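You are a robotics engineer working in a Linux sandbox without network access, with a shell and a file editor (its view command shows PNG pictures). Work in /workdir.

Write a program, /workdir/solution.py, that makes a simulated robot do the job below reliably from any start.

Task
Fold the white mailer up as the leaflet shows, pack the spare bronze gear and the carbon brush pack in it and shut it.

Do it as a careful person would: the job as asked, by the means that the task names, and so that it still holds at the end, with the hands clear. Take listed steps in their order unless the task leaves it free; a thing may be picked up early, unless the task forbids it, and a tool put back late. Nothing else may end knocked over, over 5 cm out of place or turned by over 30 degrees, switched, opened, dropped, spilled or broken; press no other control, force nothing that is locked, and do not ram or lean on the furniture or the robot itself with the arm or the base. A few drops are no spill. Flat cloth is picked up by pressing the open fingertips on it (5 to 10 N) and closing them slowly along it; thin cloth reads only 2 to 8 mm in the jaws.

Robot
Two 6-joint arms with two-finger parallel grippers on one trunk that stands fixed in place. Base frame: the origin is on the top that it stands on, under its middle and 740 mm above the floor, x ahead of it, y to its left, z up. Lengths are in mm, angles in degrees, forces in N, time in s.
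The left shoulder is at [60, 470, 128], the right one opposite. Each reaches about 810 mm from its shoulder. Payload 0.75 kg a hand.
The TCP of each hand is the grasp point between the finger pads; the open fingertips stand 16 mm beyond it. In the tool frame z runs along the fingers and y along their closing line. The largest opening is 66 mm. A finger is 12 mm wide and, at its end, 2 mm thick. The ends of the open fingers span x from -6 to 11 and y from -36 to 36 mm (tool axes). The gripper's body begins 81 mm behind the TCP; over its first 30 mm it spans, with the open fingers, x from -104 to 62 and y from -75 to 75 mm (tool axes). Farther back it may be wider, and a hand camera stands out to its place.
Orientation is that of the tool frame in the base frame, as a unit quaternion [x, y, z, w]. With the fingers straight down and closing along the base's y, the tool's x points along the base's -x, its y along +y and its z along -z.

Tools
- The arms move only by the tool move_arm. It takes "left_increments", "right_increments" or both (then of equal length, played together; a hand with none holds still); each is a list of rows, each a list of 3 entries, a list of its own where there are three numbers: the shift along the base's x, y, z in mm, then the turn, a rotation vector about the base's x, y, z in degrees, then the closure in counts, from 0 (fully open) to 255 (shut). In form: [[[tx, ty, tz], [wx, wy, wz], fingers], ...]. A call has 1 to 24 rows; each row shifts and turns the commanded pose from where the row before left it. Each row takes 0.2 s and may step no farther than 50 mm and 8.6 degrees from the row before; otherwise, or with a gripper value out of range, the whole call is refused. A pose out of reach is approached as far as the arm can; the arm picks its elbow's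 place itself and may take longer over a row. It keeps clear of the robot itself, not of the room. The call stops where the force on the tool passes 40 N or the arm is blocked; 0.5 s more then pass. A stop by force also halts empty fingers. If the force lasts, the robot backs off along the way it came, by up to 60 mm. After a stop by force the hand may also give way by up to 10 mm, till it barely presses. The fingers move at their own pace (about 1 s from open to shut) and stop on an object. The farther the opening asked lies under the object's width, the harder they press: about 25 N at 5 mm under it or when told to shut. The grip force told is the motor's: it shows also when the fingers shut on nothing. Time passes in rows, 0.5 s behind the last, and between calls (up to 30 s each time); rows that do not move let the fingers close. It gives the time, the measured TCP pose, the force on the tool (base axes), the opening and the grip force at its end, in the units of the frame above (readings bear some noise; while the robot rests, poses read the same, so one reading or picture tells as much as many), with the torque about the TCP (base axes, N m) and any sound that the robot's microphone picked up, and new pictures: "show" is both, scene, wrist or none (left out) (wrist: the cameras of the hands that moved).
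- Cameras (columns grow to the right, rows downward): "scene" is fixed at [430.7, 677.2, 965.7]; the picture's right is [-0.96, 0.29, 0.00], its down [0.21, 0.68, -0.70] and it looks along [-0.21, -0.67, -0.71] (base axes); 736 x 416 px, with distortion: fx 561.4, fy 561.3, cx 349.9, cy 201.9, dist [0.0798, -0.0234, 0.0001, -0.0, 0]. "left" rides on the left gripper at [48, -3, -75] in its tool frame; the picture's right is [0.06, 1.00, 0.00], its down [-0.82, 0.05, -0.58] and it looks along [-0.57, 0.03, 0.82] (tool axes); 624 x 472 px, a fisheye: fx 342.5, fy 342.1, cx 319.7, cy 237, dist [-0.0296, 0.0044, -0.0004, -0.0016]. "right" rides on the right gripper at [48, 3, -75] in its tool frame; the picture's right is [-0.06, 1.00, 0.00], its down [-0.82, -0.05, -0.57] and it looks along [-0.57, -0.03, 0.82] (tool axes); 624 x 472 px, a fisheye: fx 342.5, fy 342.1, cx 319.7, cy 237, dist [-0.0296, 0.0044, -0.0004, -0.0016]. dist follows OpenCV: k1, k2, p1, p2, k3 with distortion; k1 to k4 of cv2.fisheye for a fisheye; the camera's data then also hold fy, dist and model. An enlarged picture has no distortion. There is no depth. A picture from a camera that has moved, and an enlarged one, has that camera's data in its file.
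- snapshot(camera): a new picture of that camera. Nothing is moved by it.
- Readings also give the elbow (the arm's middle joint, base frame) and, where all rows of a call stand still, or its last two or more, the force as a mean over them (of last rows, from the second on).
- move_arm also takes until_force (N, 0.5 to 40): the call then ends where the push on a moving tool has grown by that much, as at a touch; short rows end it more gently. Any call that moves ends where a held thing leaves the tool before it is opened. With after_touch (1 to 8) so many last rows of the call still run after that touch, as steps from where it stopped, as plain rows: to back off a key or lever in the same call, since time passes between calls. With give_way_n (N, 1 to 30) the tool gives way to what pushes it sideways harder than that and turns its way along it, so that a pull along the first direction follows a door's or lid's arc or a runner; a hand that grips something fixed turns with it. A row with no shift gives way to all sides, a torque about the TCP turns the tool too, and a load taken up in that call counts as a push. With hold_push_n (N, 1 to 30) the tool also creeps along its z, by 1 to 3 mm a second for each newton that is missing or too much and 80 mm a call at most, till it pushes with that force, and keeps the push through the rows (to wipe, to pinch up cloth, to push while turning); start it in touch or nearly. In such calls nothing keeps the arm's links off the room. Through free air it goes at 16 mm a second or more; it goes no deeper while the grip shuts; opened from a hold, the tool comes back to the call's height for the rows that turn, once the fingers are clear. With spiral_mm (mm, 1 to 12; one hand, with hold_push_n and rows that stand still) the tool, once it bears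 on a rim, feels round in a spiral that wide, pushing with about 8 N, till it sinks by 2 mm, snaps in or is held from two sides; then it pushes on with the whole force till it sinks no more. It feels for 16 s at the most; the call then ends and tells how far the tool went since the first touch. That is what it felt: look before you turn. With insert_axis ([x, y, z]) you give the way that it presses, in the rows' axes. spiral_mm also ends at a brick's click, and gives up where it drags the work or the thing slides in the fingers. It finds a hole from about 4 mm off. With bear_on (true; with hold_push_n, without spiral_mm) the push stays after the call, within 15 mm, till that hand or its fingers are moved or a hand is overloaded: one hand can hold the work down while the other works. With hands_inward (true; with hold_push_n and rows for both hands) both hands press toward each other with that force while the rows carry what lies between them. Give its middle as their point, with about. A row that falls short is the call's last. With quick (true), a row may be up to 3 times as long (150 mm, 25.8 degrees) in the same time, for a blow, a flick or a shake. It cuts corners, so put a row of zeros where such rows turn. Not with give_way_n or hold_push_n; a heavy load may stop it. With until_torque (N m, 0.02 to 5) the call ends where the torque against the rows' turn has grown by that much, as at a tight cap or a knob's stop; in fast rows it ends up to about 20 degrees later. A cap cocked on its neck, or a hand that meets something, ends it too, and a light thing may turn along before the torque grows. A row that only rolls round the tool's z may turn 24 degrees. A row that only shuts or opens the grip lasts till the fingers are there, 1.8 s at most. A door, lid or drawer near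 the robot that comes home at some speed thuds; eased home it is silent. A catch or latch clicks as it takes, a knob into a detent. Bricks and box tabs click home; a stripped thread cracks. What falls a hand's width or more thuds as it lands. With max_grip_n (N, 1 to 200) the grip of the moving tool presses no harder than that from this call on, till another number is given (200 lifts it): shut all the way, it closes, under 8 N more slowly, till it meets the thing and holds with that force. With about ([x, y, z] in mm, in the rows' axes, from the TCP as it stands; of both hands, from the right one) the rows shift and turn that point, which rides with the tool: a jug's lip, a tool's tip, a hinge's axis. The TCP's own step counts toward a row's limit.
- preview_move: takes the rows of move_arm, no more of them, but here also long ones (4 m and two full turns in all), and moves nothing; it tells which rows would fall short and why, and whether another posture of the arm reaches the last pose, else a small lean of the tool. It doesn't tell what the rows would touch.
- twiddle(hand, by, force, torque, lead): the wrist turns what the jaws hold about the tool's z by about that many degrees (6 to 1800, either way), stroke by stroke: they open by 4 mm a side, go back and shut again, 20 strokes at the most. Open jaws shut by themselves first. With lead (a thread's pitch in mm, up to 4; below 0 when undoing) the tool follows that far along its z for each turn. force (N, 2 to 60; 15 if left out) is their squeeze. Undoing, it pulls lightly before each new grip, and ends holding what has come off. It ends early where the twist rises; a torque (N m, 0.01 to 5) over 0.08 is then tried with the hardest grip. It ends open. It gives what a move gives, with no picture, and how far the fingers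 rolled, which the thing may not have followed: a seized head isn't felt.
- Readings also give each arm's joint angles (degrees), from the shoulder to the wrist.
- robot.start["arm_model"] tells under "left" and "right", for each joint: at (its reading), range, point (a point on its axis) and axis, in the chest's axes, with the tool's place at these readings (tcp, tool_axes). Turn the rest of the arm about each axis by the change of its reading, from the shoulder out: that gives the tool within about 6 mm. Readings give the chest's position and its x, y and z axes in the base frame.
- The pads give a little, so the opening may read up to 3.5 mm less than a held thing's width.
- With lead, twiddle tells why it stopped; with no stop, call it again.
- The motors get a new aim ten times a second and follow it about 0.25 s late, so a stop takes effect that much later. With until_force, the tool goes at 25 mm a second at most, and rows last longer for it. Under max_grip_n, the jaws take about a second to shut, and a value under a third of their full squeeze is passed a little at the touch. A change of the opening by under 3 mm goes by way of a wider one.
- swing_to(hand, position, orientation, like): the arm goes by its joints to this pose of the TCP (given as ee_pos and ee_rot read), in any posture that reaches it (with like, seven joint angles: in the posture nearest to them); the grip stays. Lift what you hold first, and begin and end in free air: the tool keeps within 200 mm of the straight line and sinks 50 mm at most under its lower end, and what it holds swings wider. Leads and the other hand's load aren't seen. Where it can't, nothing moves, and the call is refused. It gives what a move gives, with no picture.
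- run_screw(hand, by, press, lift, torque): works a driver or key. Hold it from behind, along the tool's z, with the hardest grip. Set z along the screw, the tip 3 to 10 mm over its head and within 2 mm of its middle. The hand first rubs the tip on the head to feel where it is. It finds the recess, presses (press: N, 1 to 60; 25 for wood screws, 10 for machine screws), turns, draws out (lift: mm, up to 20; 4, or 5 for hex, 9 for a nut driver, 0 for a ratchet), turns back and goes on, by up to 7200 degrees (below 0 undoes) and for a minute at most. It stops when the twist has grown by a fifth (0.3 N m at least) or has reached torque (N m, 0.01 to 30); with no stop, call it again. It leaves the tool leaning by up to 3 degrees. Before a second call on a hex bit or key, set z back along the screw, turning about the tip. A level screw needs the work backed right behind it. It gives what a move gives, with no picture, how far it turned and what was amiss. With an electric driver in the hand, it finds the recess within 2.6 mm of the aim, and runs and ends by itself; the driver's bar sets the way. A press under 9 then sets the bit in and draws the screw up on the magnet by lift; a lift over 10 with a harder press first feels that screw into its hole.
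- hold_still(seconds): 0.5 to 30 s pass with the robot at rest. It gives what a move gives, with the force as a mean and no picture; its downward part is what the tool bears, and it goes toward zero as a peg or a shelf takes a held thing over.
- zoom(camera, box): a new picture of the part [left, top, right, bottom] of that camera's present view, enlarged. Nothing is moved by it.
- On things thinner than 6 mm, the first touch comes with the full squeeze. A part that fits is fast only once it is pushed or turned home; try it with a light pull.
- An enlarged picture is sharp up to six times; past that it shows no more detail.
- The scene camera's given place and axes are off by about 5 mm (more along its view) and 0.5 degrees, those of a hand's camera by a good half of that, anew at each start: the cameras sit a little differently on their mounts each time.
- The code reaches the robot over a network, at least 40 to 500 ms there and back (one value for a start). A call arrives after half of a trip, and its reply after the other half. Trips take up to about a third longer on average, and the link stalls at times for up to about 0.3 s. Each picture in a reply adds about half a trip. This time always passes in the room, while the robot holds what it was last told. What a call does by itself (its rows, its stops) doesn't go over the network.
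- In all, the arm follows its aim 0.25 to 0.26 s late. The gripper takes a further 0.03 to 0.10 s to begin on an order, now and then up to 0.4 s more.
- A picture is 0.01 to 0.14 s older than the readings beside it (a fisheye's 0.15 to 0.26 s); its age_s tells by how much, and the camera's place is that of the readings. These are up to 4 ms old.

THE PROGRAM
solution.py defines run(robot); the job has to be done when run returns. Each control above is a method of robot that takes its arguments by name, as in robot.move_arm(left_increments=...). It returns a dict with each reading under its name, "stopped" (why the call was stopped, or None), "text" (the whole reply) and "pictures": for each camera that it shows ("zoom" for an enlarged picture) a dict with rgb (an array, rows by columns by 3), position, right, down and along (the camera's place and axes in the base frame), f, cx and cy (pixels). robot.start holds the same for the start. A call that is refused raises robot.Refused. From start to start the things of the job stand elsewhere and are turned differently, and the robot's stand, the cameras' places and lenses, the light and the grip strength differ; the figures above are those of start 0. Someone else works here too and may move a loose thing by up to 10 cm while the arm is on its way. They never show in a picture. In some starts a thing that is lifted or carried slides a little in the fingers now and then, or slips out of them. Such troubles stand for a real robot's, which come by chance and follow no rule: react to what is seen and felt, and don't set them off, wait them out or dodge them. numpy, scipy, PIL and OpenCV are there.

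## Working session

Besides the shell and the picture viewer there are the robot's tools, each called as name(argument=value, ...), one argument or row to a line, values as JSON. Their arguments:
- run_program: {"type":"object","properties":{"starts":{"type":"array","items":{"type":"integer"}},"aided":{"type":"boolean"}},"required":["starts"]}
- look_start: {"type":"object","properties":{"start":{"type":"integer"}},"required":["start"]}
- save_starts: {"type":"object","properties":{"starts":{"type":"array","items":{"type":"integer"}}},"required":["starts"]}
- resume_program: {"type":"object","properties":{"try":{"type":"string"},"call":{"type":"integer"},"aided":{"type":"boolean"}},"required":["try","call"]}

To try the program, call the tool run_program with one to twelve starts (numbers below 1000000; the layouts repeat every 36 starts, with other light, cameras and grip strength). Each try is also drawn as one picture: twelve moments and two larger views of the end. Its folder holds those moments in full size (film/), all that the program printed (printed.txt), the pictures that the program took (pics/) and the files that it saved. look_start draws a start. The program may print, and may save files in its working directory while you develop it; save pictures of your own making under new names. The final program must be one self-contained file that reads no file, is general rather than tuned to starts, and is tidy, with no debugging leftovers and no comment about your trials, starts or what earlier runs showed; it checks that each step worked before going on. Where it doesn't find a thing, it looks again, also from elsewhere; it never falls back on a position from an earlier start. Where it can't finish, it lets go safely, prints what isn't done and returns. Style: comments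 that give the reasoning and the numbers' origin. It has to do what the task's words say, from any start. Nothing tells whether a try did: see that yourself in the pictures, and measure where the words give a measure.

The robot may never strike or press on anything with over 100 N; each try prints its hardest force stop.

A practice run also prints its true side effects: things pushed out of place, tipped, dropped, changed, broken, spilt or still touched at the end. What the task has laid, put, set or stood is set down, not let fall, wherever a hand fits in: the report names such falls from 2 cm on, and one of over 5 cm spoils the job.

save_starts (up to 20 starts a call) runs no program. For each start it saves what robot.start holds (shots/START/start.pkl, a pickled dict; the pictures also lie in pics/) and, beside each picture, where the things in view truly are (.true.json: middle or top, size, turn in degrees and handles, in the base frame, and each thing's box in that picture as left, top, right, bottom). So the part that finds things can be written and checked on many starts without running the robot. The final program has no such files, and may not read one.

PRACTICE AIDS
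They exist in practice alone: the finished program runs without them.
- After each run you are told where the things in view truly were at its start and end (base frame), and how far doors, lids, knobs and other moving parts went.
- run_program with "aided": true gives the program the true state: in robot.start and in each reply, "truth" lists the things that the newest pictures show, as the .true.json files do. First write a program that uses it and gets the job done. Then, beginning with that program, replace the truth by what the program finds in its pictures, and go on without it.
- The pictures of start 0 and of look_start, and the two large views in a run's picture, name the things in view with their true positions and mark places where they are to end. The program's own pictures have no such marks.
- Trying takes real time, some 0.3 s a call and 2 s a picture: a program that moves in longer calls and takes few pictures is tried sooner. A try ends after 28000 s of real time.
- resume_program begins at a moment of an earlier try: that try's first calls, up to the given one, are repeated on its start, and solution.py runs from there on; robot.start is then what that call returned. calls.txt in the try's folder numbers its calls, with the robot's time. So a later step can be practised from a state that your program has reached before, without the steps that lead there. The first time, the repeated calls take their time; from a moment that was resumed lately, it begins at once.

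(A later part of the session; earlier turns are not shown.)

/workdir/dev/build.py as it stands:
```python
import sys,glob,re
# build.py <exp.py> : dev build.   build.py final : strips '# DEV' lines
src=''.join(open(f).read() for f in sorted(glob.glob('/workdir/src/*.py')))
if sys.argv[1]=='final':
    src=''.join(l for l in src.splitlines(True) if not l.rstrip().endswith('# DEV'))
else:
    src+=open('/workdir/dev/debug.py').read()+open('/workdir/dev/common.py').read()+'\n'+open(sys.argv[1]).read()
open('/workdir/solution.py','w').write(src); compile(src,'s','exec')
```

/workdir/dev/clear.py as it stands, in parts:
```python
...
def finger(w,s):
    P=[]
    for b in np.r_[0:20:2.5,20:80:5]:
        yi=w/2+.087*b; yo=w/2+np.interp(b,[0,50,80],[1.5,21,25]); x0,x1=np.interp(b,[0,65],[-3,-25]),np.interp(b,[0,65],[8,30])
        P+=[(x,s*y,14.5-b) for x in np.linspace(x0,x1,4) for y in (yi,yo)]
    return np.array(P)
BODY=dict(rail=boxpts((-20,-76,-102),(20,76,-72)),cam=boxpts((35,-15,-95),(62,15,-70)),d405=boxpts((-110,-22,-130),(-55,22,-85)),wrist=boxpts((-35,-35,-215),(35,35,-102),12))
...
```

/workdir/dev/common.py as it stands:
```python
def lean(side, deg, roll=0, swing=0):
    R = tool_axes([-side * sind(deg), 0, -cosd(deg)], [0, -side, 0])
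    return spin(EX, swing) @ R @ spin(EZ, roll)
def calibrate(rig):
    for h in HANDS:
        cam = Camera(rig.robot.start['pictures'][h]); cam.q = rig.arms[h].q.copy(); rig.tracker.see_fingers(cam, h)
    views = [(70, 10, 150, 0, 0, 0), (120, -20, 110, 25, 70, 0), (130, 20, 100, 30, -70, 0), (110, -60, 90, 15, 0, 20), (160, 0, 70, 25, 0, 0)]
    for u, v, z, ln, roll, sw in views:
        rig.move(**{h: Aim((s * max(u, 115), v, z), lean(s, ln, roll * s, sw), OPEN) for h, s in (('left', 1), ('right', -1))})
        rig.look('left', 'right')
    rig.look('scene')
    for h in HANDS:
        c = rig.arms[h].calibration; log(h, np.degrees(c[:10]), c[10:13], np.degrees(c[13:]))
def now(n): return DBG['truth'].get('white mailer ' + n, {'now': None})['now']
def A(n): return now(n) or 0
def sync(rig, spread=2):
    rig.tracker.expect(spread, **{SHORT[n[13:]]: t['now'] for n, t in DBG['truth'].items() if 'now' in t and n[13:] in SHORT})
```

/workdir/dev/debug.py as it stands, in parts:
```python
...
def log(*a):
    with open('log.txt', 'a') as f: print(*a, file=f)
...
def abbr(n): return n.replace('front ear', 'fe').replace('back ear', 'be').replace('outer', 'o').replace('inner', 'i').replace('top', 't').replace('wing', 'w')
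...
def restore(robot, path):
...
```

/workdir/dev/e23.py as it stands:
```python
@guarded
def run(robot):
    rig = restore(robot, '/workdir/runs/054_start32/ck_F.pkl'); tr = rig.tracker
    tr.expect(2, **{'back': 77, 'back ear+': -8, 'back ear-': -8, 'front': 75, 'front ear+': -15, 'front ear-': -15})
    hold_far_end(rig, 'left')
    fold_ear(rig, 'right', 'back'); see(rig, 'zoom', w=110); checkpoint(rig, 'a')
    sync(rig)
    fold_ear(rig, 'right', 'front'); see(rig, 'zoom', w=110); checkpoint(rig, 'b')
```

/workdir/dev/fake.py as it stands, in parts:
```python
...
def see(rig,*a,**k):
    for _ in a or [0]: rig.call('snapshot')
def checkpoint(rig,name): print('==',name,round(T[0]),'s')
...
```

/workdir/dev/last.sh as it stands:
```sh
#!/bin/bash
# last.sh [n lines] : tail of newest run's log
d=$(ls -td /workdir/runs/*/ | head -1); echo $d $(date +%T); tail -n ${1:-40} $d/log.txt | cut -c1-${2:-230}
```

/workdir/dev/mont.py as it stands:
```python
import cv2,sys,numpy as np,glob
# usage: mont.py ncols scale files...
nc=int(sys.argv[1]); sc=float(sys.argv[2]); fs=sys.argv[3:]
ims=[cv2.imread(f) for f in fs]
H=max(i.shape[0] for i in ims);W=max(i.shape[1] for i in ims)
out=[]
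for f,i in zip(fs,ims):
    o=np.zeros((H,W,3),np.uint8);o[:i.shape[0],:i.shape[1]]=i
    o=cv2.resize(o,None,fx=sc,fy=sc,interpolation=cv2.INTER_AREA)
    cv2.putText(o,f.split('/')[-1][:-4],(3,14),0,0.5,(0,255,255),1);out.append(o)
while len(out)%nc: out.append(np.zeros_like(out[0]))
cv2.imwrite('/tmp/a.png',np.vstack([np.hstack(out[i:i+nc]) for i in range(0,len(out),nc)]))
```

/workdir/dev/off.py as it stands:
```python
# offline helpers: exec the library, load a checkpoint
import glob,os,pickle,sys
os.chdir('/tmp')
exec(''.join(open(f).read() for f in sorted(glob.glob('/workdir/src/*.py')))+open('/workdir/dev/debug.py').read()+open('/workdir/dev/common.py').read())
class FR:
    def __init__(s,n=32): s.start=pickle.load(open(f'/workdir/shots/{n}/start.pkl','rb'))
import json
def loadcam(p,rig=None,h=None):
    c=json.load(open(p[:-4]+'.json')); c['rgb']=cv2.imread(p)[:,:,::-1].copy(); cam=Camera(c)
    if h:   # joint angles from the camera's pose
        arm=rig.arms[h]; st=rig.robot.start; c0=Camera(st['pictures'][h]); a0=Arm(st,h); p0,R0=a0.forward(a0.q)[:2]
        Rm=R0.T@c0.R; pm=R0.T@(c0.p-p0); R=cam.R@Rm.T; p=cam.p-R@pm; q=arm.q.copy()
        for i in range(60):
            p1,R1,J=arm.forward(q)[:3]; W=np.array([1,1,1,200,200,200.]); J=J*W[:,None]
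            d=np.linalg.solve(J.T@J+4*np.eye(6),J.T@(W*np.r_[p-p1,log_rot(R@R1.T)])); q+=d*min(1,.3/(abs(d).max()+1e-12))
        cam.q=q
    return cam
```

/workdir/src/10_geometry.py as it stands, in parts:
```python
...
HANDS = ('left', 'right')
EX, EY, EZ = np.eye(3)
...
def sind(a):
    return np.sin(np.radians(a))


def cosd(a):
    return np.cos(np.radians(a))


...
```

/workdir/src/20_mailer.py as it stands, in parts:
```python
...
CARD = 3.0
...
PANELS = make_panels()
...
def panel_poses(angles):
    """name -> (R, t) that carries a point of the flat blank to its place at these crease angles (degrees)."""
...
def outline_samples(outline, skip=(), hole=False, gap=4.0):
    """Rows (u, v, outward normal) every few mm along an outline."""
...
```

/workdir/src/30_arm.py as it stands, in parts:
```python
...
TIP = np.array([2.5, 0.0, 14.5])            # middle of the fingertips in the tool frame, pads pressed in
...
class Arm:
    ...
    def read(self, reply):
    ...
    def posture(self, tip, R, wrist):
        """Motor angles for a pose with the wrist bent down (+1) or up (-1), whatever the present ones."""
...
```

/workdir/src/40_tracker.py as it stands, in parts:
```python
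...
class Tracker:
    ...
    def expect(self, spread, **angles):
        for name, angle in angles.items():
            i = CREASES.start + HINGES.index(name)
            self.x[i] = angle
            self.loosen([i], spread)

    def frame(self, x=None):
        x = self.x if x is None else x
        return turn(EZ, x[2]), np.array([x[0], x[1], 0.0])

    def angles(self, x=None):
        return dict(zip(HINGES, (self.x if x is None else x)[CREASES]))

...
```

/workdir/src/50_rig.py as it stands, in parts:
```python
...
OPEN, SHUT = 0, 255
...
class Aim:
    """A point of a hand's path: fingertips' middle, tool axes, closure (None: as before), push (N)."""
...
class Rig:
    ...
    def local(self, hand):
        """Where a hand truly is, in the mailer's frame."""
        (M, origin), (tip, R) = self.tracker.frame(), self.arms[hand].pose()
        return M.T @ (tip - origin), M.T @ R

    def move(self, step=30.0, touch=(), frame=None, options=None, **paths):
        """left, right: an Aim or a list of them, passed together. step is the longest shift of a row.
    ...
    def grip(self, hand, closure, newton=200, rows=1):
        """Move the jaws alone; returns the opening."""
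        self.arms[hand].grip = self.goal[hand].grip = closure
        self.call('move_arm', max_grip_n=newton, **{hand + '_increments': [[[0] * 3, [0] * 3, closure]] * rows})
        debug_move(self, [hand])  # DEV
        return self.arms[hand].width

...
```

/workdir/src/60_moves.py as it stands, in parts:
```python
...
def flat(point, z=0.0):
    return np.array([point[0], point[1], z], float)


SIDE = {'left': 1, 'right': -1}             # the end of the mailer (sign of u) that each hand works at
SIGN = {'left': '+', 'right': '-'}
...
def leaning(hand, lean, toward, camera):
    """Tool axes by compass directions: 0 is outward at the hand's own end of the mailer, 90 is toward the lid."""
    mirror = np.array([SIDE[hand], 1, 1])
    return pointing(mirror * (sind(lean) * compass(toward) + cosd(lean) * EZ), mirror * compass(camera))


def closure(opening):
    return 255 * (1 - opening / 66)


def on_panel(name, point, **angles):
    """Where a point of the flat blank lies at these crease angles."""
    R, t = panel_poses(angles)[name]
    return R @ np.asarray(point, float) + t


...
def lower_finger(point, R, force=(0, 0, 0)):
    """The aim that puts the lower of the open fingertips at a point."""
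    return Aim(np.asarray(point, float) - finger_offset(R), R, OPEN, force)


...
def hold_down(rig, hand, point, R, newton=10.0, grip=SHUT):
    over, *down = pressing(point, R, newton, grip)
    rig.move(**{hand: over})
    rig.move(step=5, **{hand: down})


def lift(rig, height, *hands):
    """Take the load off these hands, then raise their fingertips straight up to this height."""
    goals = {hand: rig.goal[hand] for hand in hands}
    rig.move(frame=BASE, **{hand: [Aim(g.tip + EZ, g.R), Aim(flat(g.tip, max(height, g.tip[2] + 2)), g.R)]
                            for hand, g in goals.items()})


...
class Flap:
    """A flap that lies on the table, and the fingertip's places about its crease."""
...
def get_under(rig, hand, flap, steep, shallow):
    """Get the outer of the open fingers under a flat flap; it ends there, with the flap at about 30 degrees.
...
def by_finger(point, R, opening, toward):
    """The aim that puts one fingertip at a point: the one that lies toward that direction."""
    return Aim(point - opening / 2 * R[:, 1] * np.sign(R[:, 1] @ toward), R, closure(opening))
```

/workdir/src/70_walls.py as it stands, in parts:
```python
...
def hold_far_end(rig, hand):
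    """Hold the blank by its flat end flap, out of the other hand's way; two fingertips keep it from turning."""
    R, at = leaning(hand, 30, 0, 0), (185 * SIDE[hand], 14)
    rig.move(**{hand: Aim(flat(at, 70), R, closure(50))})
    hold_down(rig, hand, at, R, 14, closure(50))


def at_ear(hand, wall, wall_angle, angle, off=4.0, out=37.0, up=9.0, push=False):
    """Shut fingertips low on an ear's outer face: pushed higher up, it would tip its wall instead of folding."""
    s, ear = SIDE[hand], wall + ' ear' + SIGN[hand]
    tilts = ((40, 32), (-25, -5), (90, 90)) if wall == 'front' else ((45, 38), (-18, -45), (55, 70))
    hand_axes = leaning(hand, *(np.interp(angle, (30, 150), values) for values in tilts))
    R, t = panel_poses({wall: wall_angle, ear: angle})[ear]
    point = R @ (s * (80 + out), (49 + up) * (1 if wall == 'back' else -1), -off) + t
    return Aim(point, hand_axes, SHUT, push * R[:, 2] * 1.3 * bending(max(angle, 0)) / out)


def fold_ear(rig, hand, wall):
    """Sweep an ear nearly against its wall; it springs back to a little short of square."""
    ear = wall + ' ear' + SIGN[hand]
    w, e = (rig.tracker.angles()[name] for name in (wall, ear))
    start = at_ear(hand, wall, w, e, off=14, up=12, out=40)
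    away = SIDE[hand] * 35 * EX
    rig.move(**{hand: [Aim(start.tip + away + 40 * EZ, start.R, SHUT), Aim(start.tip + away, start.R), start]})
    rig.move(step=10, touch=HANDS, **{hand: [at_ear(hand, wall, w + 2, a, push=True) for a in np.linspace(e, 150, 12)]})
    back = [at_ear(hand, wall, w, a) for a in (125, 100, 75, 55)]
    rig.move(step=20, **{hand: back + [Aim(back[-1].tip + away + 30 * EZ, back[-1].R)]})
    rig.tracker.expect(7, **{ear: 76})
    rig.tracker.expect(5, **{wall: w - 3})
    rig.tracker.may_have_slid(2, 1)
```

resume_program(
  try="054_start32",
  call=108,
  aided=true,
)

```text
start 32: the program ran to its end; ended at 214 s after 11 calls; force stops 0; side effects: spares box right inner is still touched; picture: runs/055_start32/film.png
truly, at the start (base frame, mm): white mailer middle [247.0, 25.0, 2.0], turned 93.0 degrees; spare bronze gear middle [277.0, -340.0, 8.0], turned -72.0 degrees; white mailer inside top [243.0, 25.0, 3.0], turned 93.0 degrees; carbon brush pack middle [60.0, -215.0, 9.0], turned 138.0 degrees; white mailer front wall middle [325.0, 29.0, 2.0], turned to 0.0 degrees (shut 90.0, open 0.0); white mailer left front ear middle [329.0, -72.0, 2.0], turned to -0.0 degrees (shut 90.0, open 0.0); white mailer left outer wall middle [253.0, -87.0, 2.0], turned to -0.0 degrees (shut 90.0, open 0.0); white mailer left wall top middle [254.0, -119.0, 2.0], turned to -0.0 degrees (shut 90.0, open 0.0); white mailer back wall middle [169.0, 22.0, 2.0], turned to -0.0 degrees (shut 90.0, open 0.0); white mailer left back ear middle [176.0, -79.0, 2.0], turned to 0.0 degrees (shut 90.0, open 0.0); white mailer left inner wall middle [256.0, -151.0, 2.0], turned to -0.0 degrees (shut 90.0, open 0.0); white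 mailer right front ear middle [319.0, 130.0, 2.0], turned to -0.0 degrees (shut 90.0, open 0.0); white mailer right outer wall middle [242.0, 138.0, 2.0], turned to -0.0 degrees (shut 90.0, open 0.0); white mailer right back ear middle [166.0, 123.0, 2.0], turned to 0.0 degrees (shut 90.0, open 0.0); white mailer right wall top middle [240.0, 170.0, 2.0], turned to -0.0 degrees (shut 90.0, open 0.0); white mailer lid middle [93.0, 18.0, 2.0], turned to -0.0 degrees (shut 90.0, open 0.0)
truly, at the end (base frame, mm): white mailer middle [289.0, 32.0, 8.0], turned 112.0 degrees; spare bronze gear middle [277.0, -340.0, 8.0], turned -72.0 degrees; white mailer inside top [285.0, 30.0, 10.0], turned 112.0 degrees; carbon brush pack middle [60.0, -215.0, 9.0], turned 138.0 degrees; white mailer right inner wall middle [223.0, 195.0, 2.0], turned to 0.6 degrees (shut 90.0, open 0.0); white mailer right wall top middle [235.0, 166.0, 2.0], turned to 0.6 degrees (shut 90.0, open 0.0); white mailer left back ear middle [248.0, -76.0, 30.0], turned to -76.0 degrees (shut 90.0, open 0.0); white mailer right outer wall middle [247.0, 136.0, 2.0], turned to 2.1 degrees (shut 90.0, open 0.0); white mailer left lid wing middle [237.0, -83.0, 110.0], turned to 5.8 degrees (shut 90.0, open 0.0); white mailer right back ear middle [193.0, 103.0, 26.0], turned to -5.1 degrees (shut 90.0, open 0.0); white mailer left wall top middle [344.0, -102.0, 16.0], turned to 0.0 degrees (shut 90.0, open 0.0); white mailer right front ear middle [306.0, 149.0, 28.0], turned to -10.5 degrees (shut 90.0, open 0.0); white mailer left inner wall middle [356.0, -131.0, 18.0], turned to 0.1 degrees (shut 90.0, open 0.0); white mailer left outer wall middle [332.0, -72.0, 14.0], turned to -0.8 degrees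 (shut 90.0, open 0.0); white mailer right lid wing middle [165.0, 88.0, 97.0], turned to -1.2 degrees (shut 90.0, open 0.0); white mailer back wall middle [232.0, 10.0, 34.0], turned to 66.0 degrees (shut 90.0, open 0.0)
truly, parts that move: white mailer front wall turns from 90 (shut) to 0 (open) degrees: 0 at the start, 0 to 75.4 on the way, 75.3 at the end; white mailer left front ear turns from 90 (shut) to 0 (open) degrees: -0 at the start, -15 to -0 on the way, -15 at the end; white mailer left outer wall turns from 90 (shut) to 0 (open) degrees: -0 at the start, -0.8 to 1.4 on the way, -0.8 at the end; white mailer left wall top turns from 90 (shut) to 0 (open) degrees: -0 at the start, -0.2 to 0.1 on the way, 0 at the end; white mailer back wall turns from 90 (shut) to 0 (open) degrees: -0 at the start, -0 to 146.3 on the way, 66 at the end; white mailer left back ear turns from 90 (shut) to 0 (open) degrees: 0 at the start, -140 to 0.1 on the way, -76 at the end; white mailer left inner wall turns from 90 (shut) to 0 (open) degrees: -0 at the start, -0 to 0.2 on the way, 0.1 at the end; white mailer right front ear turns from 90 (shut) to 0 (open) degrees: -0 at the start, -15 to -0 on the way, -10.5 at the end
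```

```bash
cd /workdir && dev/last.sh 40 230; ls runs/055_start32/pics | tail -4
```

```text
/workdir/runs/055_start32/ 15:12:04
#109 195s/149 L[185.7  13.3  68.1] e[ 0.7 -0.7 -1.9] F[-3 -1  5] w49.9 | M(217,4,2) y91 t0 fe-=-15 be-=-8 fe+=-15 be+=-8 w+=-1 w-=9
#110 196s/150 L[184.4  14.   20.3] e[-0.6 -0.  -0.2] F[ 1 -1  4] w49.9 | M(217,4,2) y91 t0 fe-=-15 be-=-8 fe+=-15 be+=-8 w+=-1 w-=9
#111 198s/154 L[187.1  15.5   4.6] e[ 2.1  1.5 -0.9] F[-1  1 15] w50.2 | M(217,4,2) y91 t0 fe-=-15 be-=-8 fe+=-15 be+=-8 w+=-1 w-=9
#112 201s/159 R[-120.9   79.3    6.2] e[-3.4  7.2 -2.3] F[-19   9   8] | M(218,5,2) y91 t0 fe-=-15 back=76 be-=-19 fe+=-15 be+=-8 w-=9
#113 204s/167 R[-55.3  17.1  23.2] e[ -4.6 -10.7   8.4] F[-31   5  18] | M(275,23,7) y107 t4 back=96 be-=-140 fe+=-14 o+=4 be+=-8 lid=3 w+=-1 w-=40
#114 206s/172 R[-140.4   25.8   46.4] e[ 0.4  1.2 -0. ] F[ 8 -6 -5] | M(275,23,2) y107 t0 back=83 be-=-76 fe+=-14 be+=-8 w+=-1 w-=11
#115 see zoom | M(275,23,2) y107 t0 back=83 be-=-76 fe+=-14 be+=-8 w+=-1 w-=11
== checkpoint a call 115
#116 209s/179 R[-114.2  -76.7    5. ] e[ 0.4 -0.2 -1.7] F[-6  7  3] | M(275,23,2) y107 t0 fe-=-15 be-=-76 fe+=-14 be+=-8 w+=-1 w-=11
#117 212s/187 R[-66.3 -50.   14.3] e[-15.6 -21.7  -1.1] F[-28   7  10] | M(290,32,11) y112 t6 fe-=-15 back=57 be-=-120 fe+=-10 o+=5 be+=-2 w-=39
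#118 214s/193 R[-140.3  -24.7   47.2] e[0.5 0.3 0.1] F[ 7 -7 -5] | M(289,32,8) y112 t3 back=66 be-=-76 fe+=-10 o+=2 be+=-5 w+=-1 w-=6
#119 see zoom | M(289,32,8) y112 t3 back=66 be-=-76 fe+=-10 o+=2 be+=-5 w+=-1 w-=6
== checkpoint b call 119
149_zoom.json
149_zoom.png
154_zoom.json
154_zoom.png
```

View /workdir/runs/055_start32/pics/149_zoom.png

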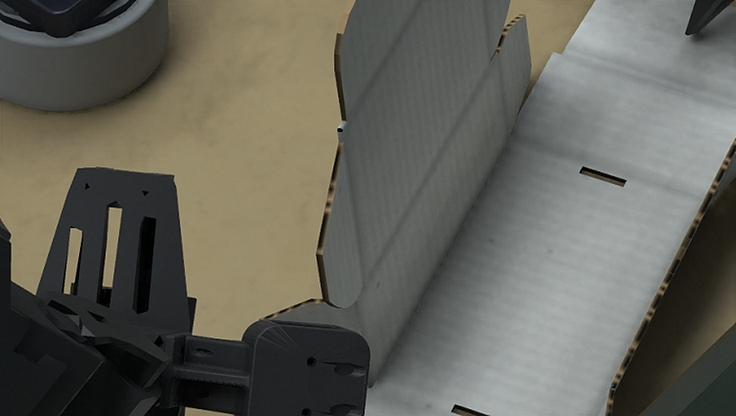

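```bash
cd /workdir && ls runs/055_start32/film/ runs/055_start32/pics | tail -22 | tr '\n' ' '; cat > /tmp/t.py <<'E'
exec(open('/workdir/dev/off.py').read())
for a in (-8,30,90):
    R,t=panel_poses({'back':77,'back ear-':a})['back ear-']; print(a,R@(-124,58,1.5)+t, R@(-124,88,1.5)+t)
    R,t=panel_poses({'front':77,'front ear-':a})['front ear-']; print(a,R@(-124,-58,1.5)+t)
rig=restore(FR(32),'/workdir/runs/054_start32/ck_F.pkl'); print(rig.tracker.x[:3], rig.tracker.frame())
E
python3 /tmp/t.py; ls runs/054_start32/pics | tail -8 | tr '\n' ' '
```

```text
runs/055_start32/film/: 00_114s.png 01_122s.png 02_129s.png 03_138s.png 04_148s.png 05_159s.png 06_170s.png 07_179s.png 08_190s.png 09_201s.png 10_212s.png 11_214s.png  runs/055_start32/pics: 141_right.json 141_right.png 149_zoom.json 149_zoom.png 154_zoom.json 154_zoom.png -8 [-123.6   57.     8.9] [-123.6   63.7   38.1]
-8 [-123.6  -57.     8.9]
30 [-118.1   29.6   15.2] [-118.1   36.3   44.4]
30 [-118.1  -29.6   15.2]
90 [-80.    8.2  20.2] [-80.   14.9  49.4]
90 [-80.   -8.2  20.2]
[218.9   4.9   1.6] (array([[-0., -1.,  0.],
       [ 1., -0.,  0.],
       [ 0.,  0.,  1.]]), array([218.9,   4.9,   0. ]))
129_scene.json 129_scene.png 130_zoom.json 130_zoom.png 138_left.json 138_left.png 139_right.json 139_right.png 
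```

```bash
cd /workdir && python3 dev/mont.py 2 0.8 runs/055_start32/film/08_190s.png runs/055_start32/film/09_201s.png runs/054_start32/pics/139_right.png runs/055_start32/pics/154_zoom.png; grep -n "be-" runs/054_start32/log.txt | cut -c1-200 | tail -22 | awk '{print substr($0,1,14), substr($0,index($0,"|"))}' | head -22
```

```text
10:#84 143s/20 | M(290,13,4) y94 t1 fe-=-15 o-=1 be-=-3 fe+=-15 o+=-5 be+=-2 t+=1 i+=2 w+=-1 w-=-10
11:#85 148s/21 | M(290,13,2) y94 t0 be-=-1 fe+=-15 be+=-1 lid=1 w+=-1 w-=9
13:#86 153s/22 | M(290,13,2) y94 t0 front=75 be-=-1 fe+=-15 be+=-1 w+=-1 w-=9
14:#88 match r | M(290,13,2) y94 t0 front=75 be-=-1 fe+=-15 be+=-1 w+=-1 w-=9
15:#89 159s/23 | M(290,13,2) y94 t0 back=67 be-=-1 fe+=-15 be+=-1 lid=1 w+=-1 w-=9
16:#90 162s/24 | M(290,13,2) y94 t0 fe-=-15 back=137 be-=-2 fe+=-15 be+=-2 lid=1 w-=9
18:#91 164s/24 | M(293,14,2) y95 t0 front=75 fe-=-15 back=146 be-=-18 be+=-18 lid=1 w-=9
19:#92 170s/25 | M(293,14,2) y95 t0 be-=-8 fe+=-15 be+=-8 w+=-1 w-=9
20:#93 172s/26 | M(293,14,2) y95 t0 front=75 be-=-8 fe+=-15 be+=-8 w+=-1 w-=9
21:#94 175s/26 | M(293,13,2) y95 t0 be-=-8 fe+=-15 be+=-8 w+=-1 w-=9
22:#95 178s/26 | M(293,13,2) y95 t0 fe-=-15 be-=-8 fe+=-15 be+=-8 w+=-1 w-=9
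23:#97 match l | M(293,13,2) y95 t0 fe-=-15 be-=-8 fe+=-15 be+=-8 w+=-1 w-=9
24:#98 match r | M(293,13,2) y95 t0 fe-=-15 be-=-8 fe+=-15 be+=-8 w+=-1 w-=9
25:#100 see zo | M(293,13,2) y95 t0 fe-=-15 be-=-8 fe+=-15 be+=-8 w+=-1 w-=9
27:#101 182s/2 | M(293,13,2) y95 t0 fe-=-15 be-=-8 fe+=-15 be+=-8 w+=-1 w-=9
28:#102 184s/2 | M(293,13,2) y95 t0 fe-=-15 be-=-8 fe+=-15 be+=-8 w+=-1 w-=9
29:#103 187s/2 | M(219,4,2) y91 t0 fe-=-15 back=77 be-=-8 fe+=-15 be+=-8 w+=-1 w-=9
30:#104 188s/2 | M(217,4,2) y91 t0 fe-=-15 back=77 be-=-8 fe+=-15 be+=-8 w+=-1 w-=9
31:#105 190s/2 | M(217,4,2) y91 t0 fe-=-15 be-=-8 fe+=-15 be+=-8 w+=-1 w-=9
32:#107 match  | M(217,4,2) y91 t0 fe-=-15 be-=-8 fe+=-15 be+=-8 w+=-1 w-=9
33:#108 match  | M(217,4,2) y91 t0 fe-=-15 be-=-8 fe+=-15 be+=-8 w+=-1 w-=9
```

View /tmp/a.png

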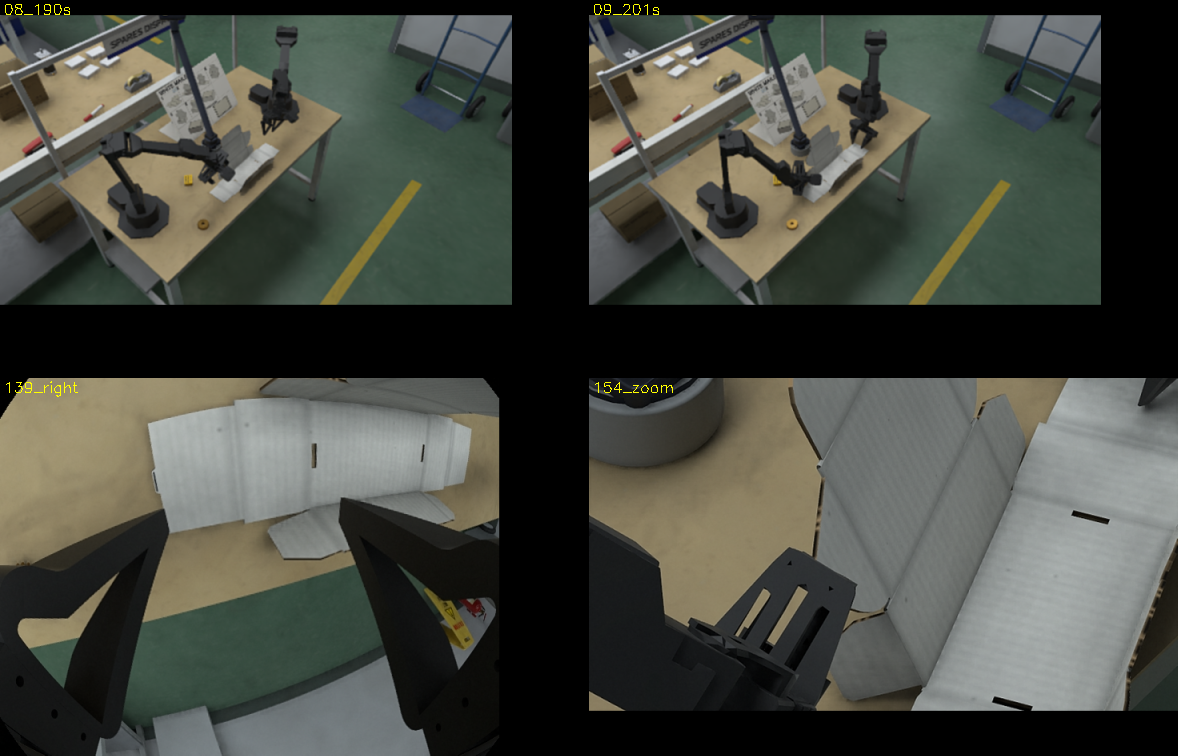

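```bash
cd /workdir
cat > dev/search.py <<'E'
# exec after off.py + clear.py.  scan(rig,hand,tip,angles,w,...) ranks hand orientations by clearance
def surface(angles,d=5,skip=()):
    out=[];names=[]
    for n,(R,t) in panel_poses(angles).items():
        if n in skip: continue
        o=PANELS[n][3]; lo,hi=o.min(0),o.max(0)
        g=np.stack(np.meshgrid(*[np.linspace(a,b,max(2,int((b-a)/d)+1)) for a,b in zip(lo,hi)]),-1).reshape(-1,2)
        g=g[[cv2.pointPolygonTest(o.astype(np.float32),(float(a),float(b)),True)>=-.5 for a,b in g]]
        g=np.vstack([g,outline_samples(o)[:,:2]]); out.append(np.c_[g,np.full(len(g),1.5)]@R.T+t); names+=[abbr(n)]*len(g)
    return np.vstack(out),names
def parts_at(tip,R,w):
    return {k:tip-R@TIP+v@R.T for k,v in dict(BODY,fp=finger(w,1),fm=finger(w,-1)).items()}
def room(rig,tree,names,tip,R,w,near=22,fscale=3,extra=None):
    M,o=rig.tracker.frame(); worst=(99,'')
    for k,P in parts_at(tip,R,w).items():
        f=1
        if k[0]=='f': P=P[(tip-P)@R[:,2]>near]; f=fscale
        d,i=tree.query(P,distance_upper_bound=60); j=d.argmin(); B=P@M.T+o
        c=[(P[:,2].min()*f,k+'-table'),((np.hypot(B[:,0],B[:,1])-np.where(B[:,2]<70,48,28)).min(),k+'-mast')]
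        if np.isfinite(d[j]): c.append(((d[j]-1.5)*f,k+'-'+names[i[j]]))
        worst=min(worst,*c)
    return worst
def scan(rig,hand,tipf,angles,w=0,leans=range(10,66,8),tows=range(-90,91,15),cams=range(-120,121,20),top=6,skip=(),other=None,**kw):
    S,names=surface(dict(rig.tracker.angles(),**angles),skip=skip)
    if other is not None:
        O=np.vstack(list(parts_at(other.tip,other.R,66*(1-(other.grip or 0)/255)).values())); S=np.vstack([S,O]); names=names+['HAND']*len(O)
    tree=cKDTree(S); M,o=rig.tracker.frame(); res=[]
    for l in leans:
        for t in tows:
            for c in cams:
                R=leaning(hand,l,t,c); tip=tipf(R) if callable(tipf) else np.array(tipf,float)
                res.append((room(rig,tree,names,tip,R,w,**kw),l,t,c,tip))
    res.sort(key=lambda r:-r[0][0]); n=0
    for (d,what),l,t,c,tip in res[:400]:
        q=rig.arms[hand].posture(M@tip+o,M@leaning(hand,l,t,c),1)
        if q is None or np.degrees(q[4])<14: continue
        print(f'  {d:.0f} {what} lean {l} toward {t} cam {c}',np.degrees(q).astype(int)); n+=1
        if n>=top: break
E
cat > /tmp/t.py <<'E'
for f in ('off','clear','search'): exec(open(f'/workdir/dev/{f}.py').read())
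rig=restore(FR(32),'/workdir/runs/054_start32/ck_F.pkl'); tr=rig.tracker
tr.expect(2, **{'back': 77, 'back ear+': -8, 'back ear-': -8, 'front': 75, 'front ear+': -15, 'front ear-': -15})
for a,off in ((-8,22),(-8,6),(30,5),(70,5)):
    print(a,off); scan(rig,'right',at_ear('right','back',77,a,off=off,out=33,up=12).tip,{'back ear-':a},top=7)
E
time python3 /tmp/t.py
```

```text
-8 22
  24 d405-w- lean 42 toward 45 cam 80 [ 93   7 139 -88  30 168]
  22 rail-w- lean 42 toward 60 cam 100 [ 98  11 132 -71  42 173]
  22 rail-table lean 42 toward 30 cam 80 [  86    4  143 -115   19 -167]
  21 rail-w- lean 42 toward 30 cam 0 [  87    4  143 -113   19   94]
  20 rail-table lean 42 toward 30 cam -100 [  88    4  143 -114   20   12]
  20 d405-table lean 42 toward 60 cam -80 [ 98  11 132 -71  42  -6]
  20 d405-w- lean 42 toward 75 cam 100 [ 99  15 124 -59  52 158]
-8 6
  20 fp-be- lean 50 toward 75 cam 100 [100  17 126 -69  56 171]
  15 fm-be- lean 50 toward 60 cam 80 [ 98  12 135 -84  46 167]
  14 d405-w- lean 50 toward 90 cam 100 [100  23 116 -57  66 151]
  14 d405-w- lean 50 toward 75 cam 80 [100  17 126 -69  56 143]
  13 fp-be- lean 50 toward -60 cam -80 [  50   23  115   53   68 -165]
  13 d405-lid lean 50 toward 75 cam 40 [101  18 125 -69  56  88]
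  12 fm-be- lean 42 toward 60 cam 20 [ 95  10 132 -72  40  74]
30 5
  19 d405-w- lean 50 toward 45 cam 60 [  88    7  142 -111   34  165]
  19 fm-be- lean 50 toward 15 cam -20 [ 69   4 148 165  24 140]
  18 d405-w- lean 50 toward 60 cam 80 [ 94  11 135 -87  44 165]
  16 rail-w- lean 42 toward 30 cam -20 [  78    3  142 -120   14   74]
  16 d405-w- lean 50 toward 30 cam 0 [  80    5  147 -145   26  117]
  15 rail-table lean 50 toward 45 cam 0 [  89    7  142 -110   34   85]
  14 fp-be- lean 50 toward 15 cam 40 [  68    4  147  163   24 -135]
70 5
  26 cam-i- lean 50 toward 0 cam 0 [  57    8  140  114   29 -143]
  25 fm-be- lean 50 toward -30 cam -60 [  47   16  126   72   51 -173]
  25 d405-w- lean 42 toward -15 cam -80 [ 54   9 131  73  34 173]
  25 cam-i- lean 50 toward -15 cam 0 [  50   11  134   88   40 -111]
  24 cam-i- lean 50 toward -15 cam -20 [  51   11  134   89   40 -141]
  23 fp-be- lean 42 toward -15 cam 80 [ 53  10 130  72  34 -22]
  23 fm-be- lean 42 toward -15 cam -100 [ 54   9 131  73  34 157]
real	0m12.736s
user	0m12.834s
sys	0m0.060s
```

```bash
cd /workdir && cat > /tmp/t.py <<'E'
for f in ('off','clear','search'): exec(open(f'/workdir/dev/{f}.py').read())
rig=restore(FR(32),'/workdir/runs/054_start32/ck_F.pkl'); tr=rig.tracker
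tr.expect(2, **{'back': 77, 'back ear+': -8, 'back ear-': -8, 'front': 75, 'front ear+': -15, 'front ear-': -15})
for a,off in ((-8,22),(-8,6),(30,5),(70,5),(110,5),(150,5)):
    print(a,off); scan(rig,'right',at_ear('right','back',77,a,off=off,out=35,up=12).tip,{'back ear-':a},top=5,leans=range(25,61,5),tows=range(-50,1,10),cams=range(-60,101,15),skip=('back ear-',))
E
time python3 /tmp/t.py
```

```text
-8 22
  24 d405-w- lean 40 toward 0 cam 45 [ 69   3 143 107  15 -74]
  22 d405-w- lean 45 toward -10 cam -30 [  63    6  143  105   28 -164]
  21 rail-w- lean 45 toward -20 cam -45 [  59    8  139   88   35 -166]
  20 d405-w- lean 45 toward 0 cam 30 [  68    4  145  127   22 -108]
  19 rail-w- lean 45 toward 0 cam -30 [ 69   4 146 129  21 171]
-8 6
  28 rail-table lean 45 toward 0 cam 30 [  64    4  144  119   23 -103]
  28 d405-w- lean 45 toward -10 cam 15 [  59    6  141   98   29 -100]
  27 d405-w- lean 45 toward -30 cam -60 [  53   11  133   72   44 -168]
  26 cam-i- lean 45 toward -40 cam -15 [ 51  14 127  63  51 -95]
  25 rail-i- lean 45 toward -30 cam 0 [ 53  11 132  72  44 -89]
30 5
  35 rail-w- lean 40 toward -30 cam -15 [ 52  11 128  60  44 -98]
  32 cam-i- lean 45 toward -20 cam 0 [ 51   9 134  77  39 -99]
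  32 d405-fe- lean 40 toward -40 cam 90 [ 50  14 123  54  51   1]
  32 cam-i- lean 45 toward -10 cam 0 [  55    6  139   90   31 -114]
  32 rail-table lean 40 toward -30 cam 90 [ 51  11 128  60  44  -4]
70 5
  38 rail-w- lean 35 toward -40 cam 60 [ 52  16 116  45  51 -12]
  35 rail-i- lean 40 toward -40 cam 60 [ 50  17 117  51  53 -20]
  34 cam-i- lean 45 toward -20 cam -15 [  51   11  129   73   40 -115]
  34 rail-i- lean 40 toward -20 cam 75 [ 52  11 127  64  38 -18]
  33 cam-w- lean 30 toward -50 cam 60 [ 54  18 110  35  56  -2]
110 5
  27 d405-fe- lean 35 toward -50 cam 75 [ 53  22 106  40  59   6]
  27 cam-w- lean 40 toward -40 cam 90 [ 52  20 112  51  53   7]
  26 d405-fe- lean 35 toward -50 cam 90 [ 53  22 106  40  59  21]
  26 cam-w- lean 40 toward -30 cam 60 [ 53  16 117  56  45 -21]
  26 rail-fe- lean 30 toward -40 cam 45 [ 56  18 109  37  51 -14]
150 5
  16 d405-front lean 35 toward -50 cam 75 [ 56  24 103  41  58   9]
  15 rail-w- lean 40 toward -40 cam -45 [  55   21  110   51   51 -118]
  15 cam-w- lean 30 toward -50 cam 75 [ 59  23 102  35  56  17]
  14 d405-w- lean 50 toward -20 cam -30 [  55   17  124   83   40 -143]
  14 cam-w- lean 30 toward -50 cam 60 [ 59  23 102  35  56   3]
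real	0m10.769s
user	0m10.879s
sys	0m0.056s
```

```bash
cd /workdir && python3 - <<'E'
p='src/70_walls.py'; s=open(p).read()
s=s.replace("((45, 38), (-18, -45), (55, 70))","((45, 38), (-15, -45), (5, 60))")
s=s.replace("""    R, at = leaning(hand, 30, 0, 0), (185 * SIDE[hand], 14)
    rig.move(**{hand: Aim(flat(at, 70), R, closure(50))})
    hold_down(rig, hand, at, R, 14, closure(50))""","""    R, at = leaning(hand, 35, 0, 0), (115 * SIDE[hand], -3)
    rig.move(**{hand: Aim(flat(at, 0) - 70 * R[:, 2], R, closure(54))})
    hold_down(rig, hand, at, R, 15, closure(54))""")
s=s.replace("out=37.0, up=9.0","out=35.0, up=9.0")
s=s.replace("""    start = at_ear(hand, wall, w, e, off=14, up=12, out=40)
    away = SIDE[hand] * 35 * EX
    rig.move(**{hand: [Aim(start.tip + away + 40 * EZ, start.R, SHUT), Aim(start.tip + away, start.R), start]})""",
"""    start = at_ear(hand, wall, w, e, off=24, up=14)
    away = SIDE[hand] * 35 * EX
    rig.move(**{hand: [Aim(start.tip + away + 40 * EZ, start.R, SHUT), Aim(start.tip + away, start.R)]})
    rig.move(step=12, **{hand: start})""")
open(p,'w').write(s)
E
python3 dev/build.py dev/e23.py && python3 dev/fake.py
```

```text
== a 21 s
== b 32 s
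time 32
```

resume_program(
  try="054_start32",
  call=108,
  aided=true,
)

```text
start 32: the program ran to its end; ended at 220 s after 13 calls; force stops 0; side effects: spares box right side is still touched; picture: runs/056_start32/film.png
truly, at the start (base frame, mm): white mailer middle [247.0, 25.0, 2.0], turned 93.0 degrees; spare bronze gear middle [277.0, -340.0, 8.0], turned -72.0 degrees; white mailer inside top [243.0, 25.0, 3.0], turned 93.0 degrees; carbon brush pack middle [60.0, -215.0, 9.0], turned 138.0 degrees; white mailer front wall middle [325.0, 29.0, 2.0], turned to 0.0 degrees (shut 90.0, open 0.0); white mailer left front ear middle [329.0, -72.0, 2.0], turned to -0.0 degrees (shut 90.0, open 0.0); white mailer left outer wall middle [253.0, -87.0, 2.0], turned to -0.0 degrees (shut 90.0, open 0.0); white mailer left wall top middle [254.0, -119.0, 2.0], turned to -0.0 degrees (shut 90.0, open 0.0); white mailer back wall middle [169.0, 22.0, 2.0], turned to -0.0 degrees (shut 90.0, open 0.0); white mailer left back ear middle [176.0, -79.0, 2.0], turned to 0.0 degrees (shut 90.0, open 0.0); white mailer left inner wall middle [256.0, -151.0, 2.0], turned to -0.0 degrees (shut 90.0, open 0.0); white mailer right front ear middle [319.0, 130.0, 2.0], turned to -0.0 degrees (shut 90.0, open 0.0); white mailer right outer wall middle [242.0, 138.0, 2.0], turned to -0.0 degrees (shut 90.0, open 0.0); white mailer right back ear middle [166.0, 123.0, 2.0], turned to 0.0 degrees (shut 90.0, open 0.0); white mailer right wall top middle [240.0, 170.0, 2.0], turned to -0.0 degrees (shut 90.0, open 0.0); white mailer lid middle [93.0, 18.0, 2.0], turned to -0.0 degrees (shut 90.0, open 0.0)
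truly, at the end (base frame, mm): white mailer middle [218.0, 5.0, 2.0], turned 91.0 degrees; spare bronze gear middle [277.0, -340.0, 8.0], turned -72.0 degrees; white mailer inside top [214.0, 5.0, 3.0], turned 91.0 degrees; carbon brush pack middle [60.0, -215.0, 9.0], turned 138.0 degrees; white mailer right outer wall middle [216.0, 117.0, 1.0], turned to -0.1 degrees (shut 90.0, open 0.0); white mailer right wall top middle [215.0, 150.0, 1.0], turned to 0.9 degrees (shut 90.0, open 0.0); white mailer right inner wall middle [215.0, 181.0, 2.0], turned to 0.1 degrees (shut 90.0, open 0.0); white mailer left wall top middle [221.0, -140.0, 2.0], turned to -0.1 degrees (shut 90.0, open 0.0); white mailer right back ear middle [154.0, 105.0, 26.0], turned to -8.1 degrees (shut 90.0, open 0.0); white mailer right front ear middle [280.0, 106.0, 25.0], turned to -15.0 degrees (shut 90.0, open 0.0); white mailer left front ear middle [259.0, -79.0, 35.0], turned to 78.6 degrees (shut 90.0, open 0.0); white mailer left inner wall middle [221.0, -171.0, 2.0], turned to 0.1 degrees (shut 90.0, open 0.0); white mailer left outer wall middle [220.0, -108.0, 2.0], turned to 0.0 degrees (shut 90.0, open 0.0); white mailer left back ear middle [180.0, -77.0, 35.0], turned to 85.9 degrees (shut 90.0, open 0.0); white mailer right lid wing middle [129.0, 96.0, 100.0], turned to -1.2 degrees (shut 90.0, open 0.0); white mailer left lid wing middle [136.0, -89.0, 101.0], turned to 9.2 degrees (shut 90.0, open 0.0)
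truly, parts that move: white mailer front wall turns from 90 (shut) to 0 (open) degrees: 0 at the start, 0 to 75.2 on the way, 68.8 at the end; white mailer left front ear turns from 90 (shut) to 0 (open) degrees: -0 at the start, -15 to 156.3 on the way, 78.6 at the end; white mailer left outer wall turns from 90 (shut) to 0 (open) degrees: -0 at the start, -0 to -0 on the way, 0 at the end; white mailer left wall top turns from 90 (shut) to 0 (open) degrees: -0 at the start, -0.1 to -0 on the way, -0.1 at the end; white mailer back wall turns from 90 (shut) to 0 (open) degrees: -0 at the start, -0 to 76.6 on the way, 69 at the end; white mailer left back ear turns from 90 (shut) to 0 (open) degrees: 0 at the start, -19.9 to 168.8 on the way, 85.9 at the end; white mailer left inner wall turns from 90 (shut) to 0 (open) degrees: -0 at the start, -0 to 0.1 on the way, 0.1 at the end; white mailer right front ear turns from 90 (shut) to 0 (open) degrees: -0 at the start, -15 to -0 on the way, -15 at the end
```

```bash
cd /workdir && dev/last.sh 40 230; ls runs/056_start32/pics | tail -4
```

```text
/workdir/runs/056_start32/ 15:16:48
#109 195s/5 L[155.5  -3.4  55. ] e[ 0.3 -0.4 -2.3] F[-1  1  3] w54.1 | M(217,4,2) y91 t0 fe-=-15 be-=-8 fe+=-15 be+=-8 w+=-1 w-=9
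#110 196s/6 L[114.3  -3.1  21. ] e[-0.7 -0.1  0.1] F[7 3 3] w54.1 | M(217,4,2) y91 t0 front=75 back=77 be-=-8 fe+=-15 be+=-8 w+=-1 w-=9
#111 198s/9 L[117.6  -2.4   4.9] e[ 2.6  0.6 -0.9] F[ 2  2 20] w53.8 | M(217,4,2) y91 t0 front=75 back=77 be-=-8 fe+=-15 be+=-8 w+=-1 w-=9
#112 202s/16 R[-147.4   81.2    7.9] e[-1.3 -0.3 -0.4] F[ 2 -1  4] | M(217,4,2) y91 t0 front=75 be-=-8 fe+=-15 be+=-8 w+=-1 w-=9
#113 203s/19 R[-114.7   91.8    2.9] e[-3.5 10.3 -5.4] F[-23  11   8] | M(218,5,2) y91 t0 back=76 be-=-20 fe+=-15 be+=-8 w+=-1 w-=9
#114 207s/27 R[-48.5  39.6  14.9] e[ 4.  10.8  0.3] F[-9  4  2] | M(218,5,2) y91 t0 front=75 fe-=-15 back=70 be-=169 fe+=-15 be+=-8 w-=9
#115 210s/33 R[-139.    28.5   46.7] e[0.6 2.4 0.7] F[ 8 -6 -6] | M(218,5,2) y91 t0 fe-=-15 be-=86 fe+=-15 be+=-8 w+=-1 w-=9
#116 see zoom | M(218,5,2) y91 t0 fe-=-15 be-=86 fe+=-15 be+=-8 w+=-1 w-=9
== checkpoint a call 116
#117 213s/40 R[-143.5  -87.5    4.5] e[-1.3 -2.4 -1.9] F[ 0 -2  5] | M(218,5,2) y91 t0 front=75 fe-=-15 back=69 fe+=-15 be+=-8 w+=-1
#118 214s/43 R[-106.5  -83.6    6.5] e[0.7 1.6 0. ] F[-6  7  3] | M(218,5,2) y91 t0 front=75 fe-=-15 be-=86 fe+=-15 be+=-8 w+=-1
#119 217s/49 R[-52.7 -36.5  16. ] e[-0.2 -7.2  0.8] F[-8  5  2] | M(218,5,2) y91 t0 front=69 fe-=156 back=69 be-=86 fe+=-15 be+=-8 w+=-1
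#120 220s/53 R[-139.1  -27.2   47.3] e[ 0.5 -0.5  0.6] F[ 7 -7 -6] | M(218,5,2) y91 t0 fe-=79 be-=86 fe+=-15 be+=-8 w+=-1 w-=9
#121 see zoom | M(218,5,2) y91 t0 fe-=79 be-=86 fe+=-15 be+=-8 w+=-1 w-=9
== checkpoint b call 121
151_zoom.json
151_zoom.png
157_zoom.json
157_zoom.png
```

```bash
cd /workdir
python3 - <<'E'
p='/workdir/src/70_walls.py'; s=open(p).read()
s=s.replace("start = at_ear(hand, wall, w, e, off=24, up=14)","start = at_ear(hand, wall, w, e, off=34 if wall == 'back' else 22, up=14)")
s=s.replace("((45, 38), (-15, -45), (5, 60))","((45, 38), (-10, -45), (10, 60))")
open(p,'w').write(s)
E
cat > src/75_hems.py <<'E'


# ---------------------------------------------------------------- side walls
class Hem:
    """One side wall (outer wall, narrow top, inner wall with its tab) and the hand that rolls it over."""
    V = -20         # this far toward the front, the hand's small camera stays clear of the standing lid

    def __init__(self, rig, hand):
        self.rig, self.hand, self.s = rig, hand, SIDE[hand]
        self.names = [part + SIGN[hand] for part in ('outer', 'top', 'inner')]

    def axes(self, lean):
        return leaning(self.hand, lean, 0, 90)

    def point(self, angles, along, z=CARD / 2):
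        """The point of the inner wall that lies this far from its crease."""
        return on_panel(self.names[2], (self.s * (148.1 + along), self.V, z), **dict(zip(self.names, angles)))

    def move(self, step, *aims, **more):
        return self.rig.move(step=step, touch=HANDS, **{self.hand: list(aims)}, **more)

    def held(self, *angles, strut=0.0):
        """The inner wall between the jaws, pushed along the outer wall toward the floor's crease."""
        push = strut * np.array([-self.s * cosd(angles[0]), 0, -sind(angles[0])])
        return Aim(self.point(angles, 13), self.axes(90 - sum(angles)), SHUT, push)

    def grasp(self):
        get_under(self.rig, self.hand, Flap((202.7 * self.s, self.V), (-self.s, 0), 57, 1.0), self.axes(15), self.axes(33))
        R = self.axes(35)
        self.move(10, *[by_finger(self.point((o, 3, i), along, 0), R, opening, self.s * EX)
                        for o, i, along, opening in ((6, 38, 44, 66), (9, 42, 35, 52), (10, 42, 24, 38), (10, 42, 14, 24))])
        self.move(4, Aim(self.point((12, 3, 40), 13), R, closure(14)))
        self.rig.grip(self.hand, SHUT)

    def reach(self):
        """How far the fingertips are from the floor's crease."""
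        return np.linalg.norm((self.rig.local(self.hand)[0] - (83.3 * self.s, 0, CARD / 2))[::2])

    def break_top(self):
        """Left to itself, the inner crease takes all the bend. Pushed end-on, the narrow top buckles instead."""
        self.move(12, self.held(35, 5, 40), self.held(65, 3, 25), self.held(96, 0, 10))
        checkpoint(self.rig, 'g')  # DEV
        self.move(12, self.held(65, 8, 40), self.held(45, 12, 60, strut=3))
        self.move(6, self.held(45, 14, 62, strut=7))
        start = self.reach()
        for newton in (10, 11.5, 13, 14.5, 16, 17.5, 19):
            self.move(3, self.held(45, 20, 58, strut=newton))
            log('   r', round(self.reach() - start, 1))  # DEV
            if self.reach() < start - 4:
                break
        checkpoint(self.rig, 'h')  # DEV
        self.move(12, self.held(45, 65, 15), self.held(45, 50, 15))
        R, point = self.axes(-12), self.point((45, 55, 20), 13)
        self.rig.move(step=20, **{self.hand: [Aim(point - back * R[:, 2], R, closure(opening))
                                              for back, opening in ((0, 25), (20, 50), (55, 62))]})
E
cat > dev/e24.py <<'E'
@guarded
def run(robot):
    rig = restore(robot, '/workdir/runs/056_start32/ck_b.pkl'); tr = rig.tracker
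    tr.expect(2, **{'back': 69, 'front': 69, 'back ear-': 86, 'front ear-': 79})
    lift(rig, 30, 'left')
    L = leaning('left', 33, 0, 90)
    rig.move(left=[Aim((150, -5, 50), leaning('left', 33, 0, 45), SHUT), Aim((120, -15, 40), L), Aim((62, -15, 30), L)], right=lower_finger((-207, -20, 50), leaning('right', 15, 0, 90)))
    hold_down(rig, 'left', (62, -15), L, 15)
    hem = Hem(rig, 'right'); hem.grasp(); hem.break_top(); see(rig, 'zoom', w=110); checkpoint(rig, 'a')
E
python3 dev/build.py dev/e24.py && python3 dev/fake.py
```

```text
#132  r jointstep -19
#137  r jointstep -22
== g 34 s
== h 44 s
== a 49 s
time 49
```

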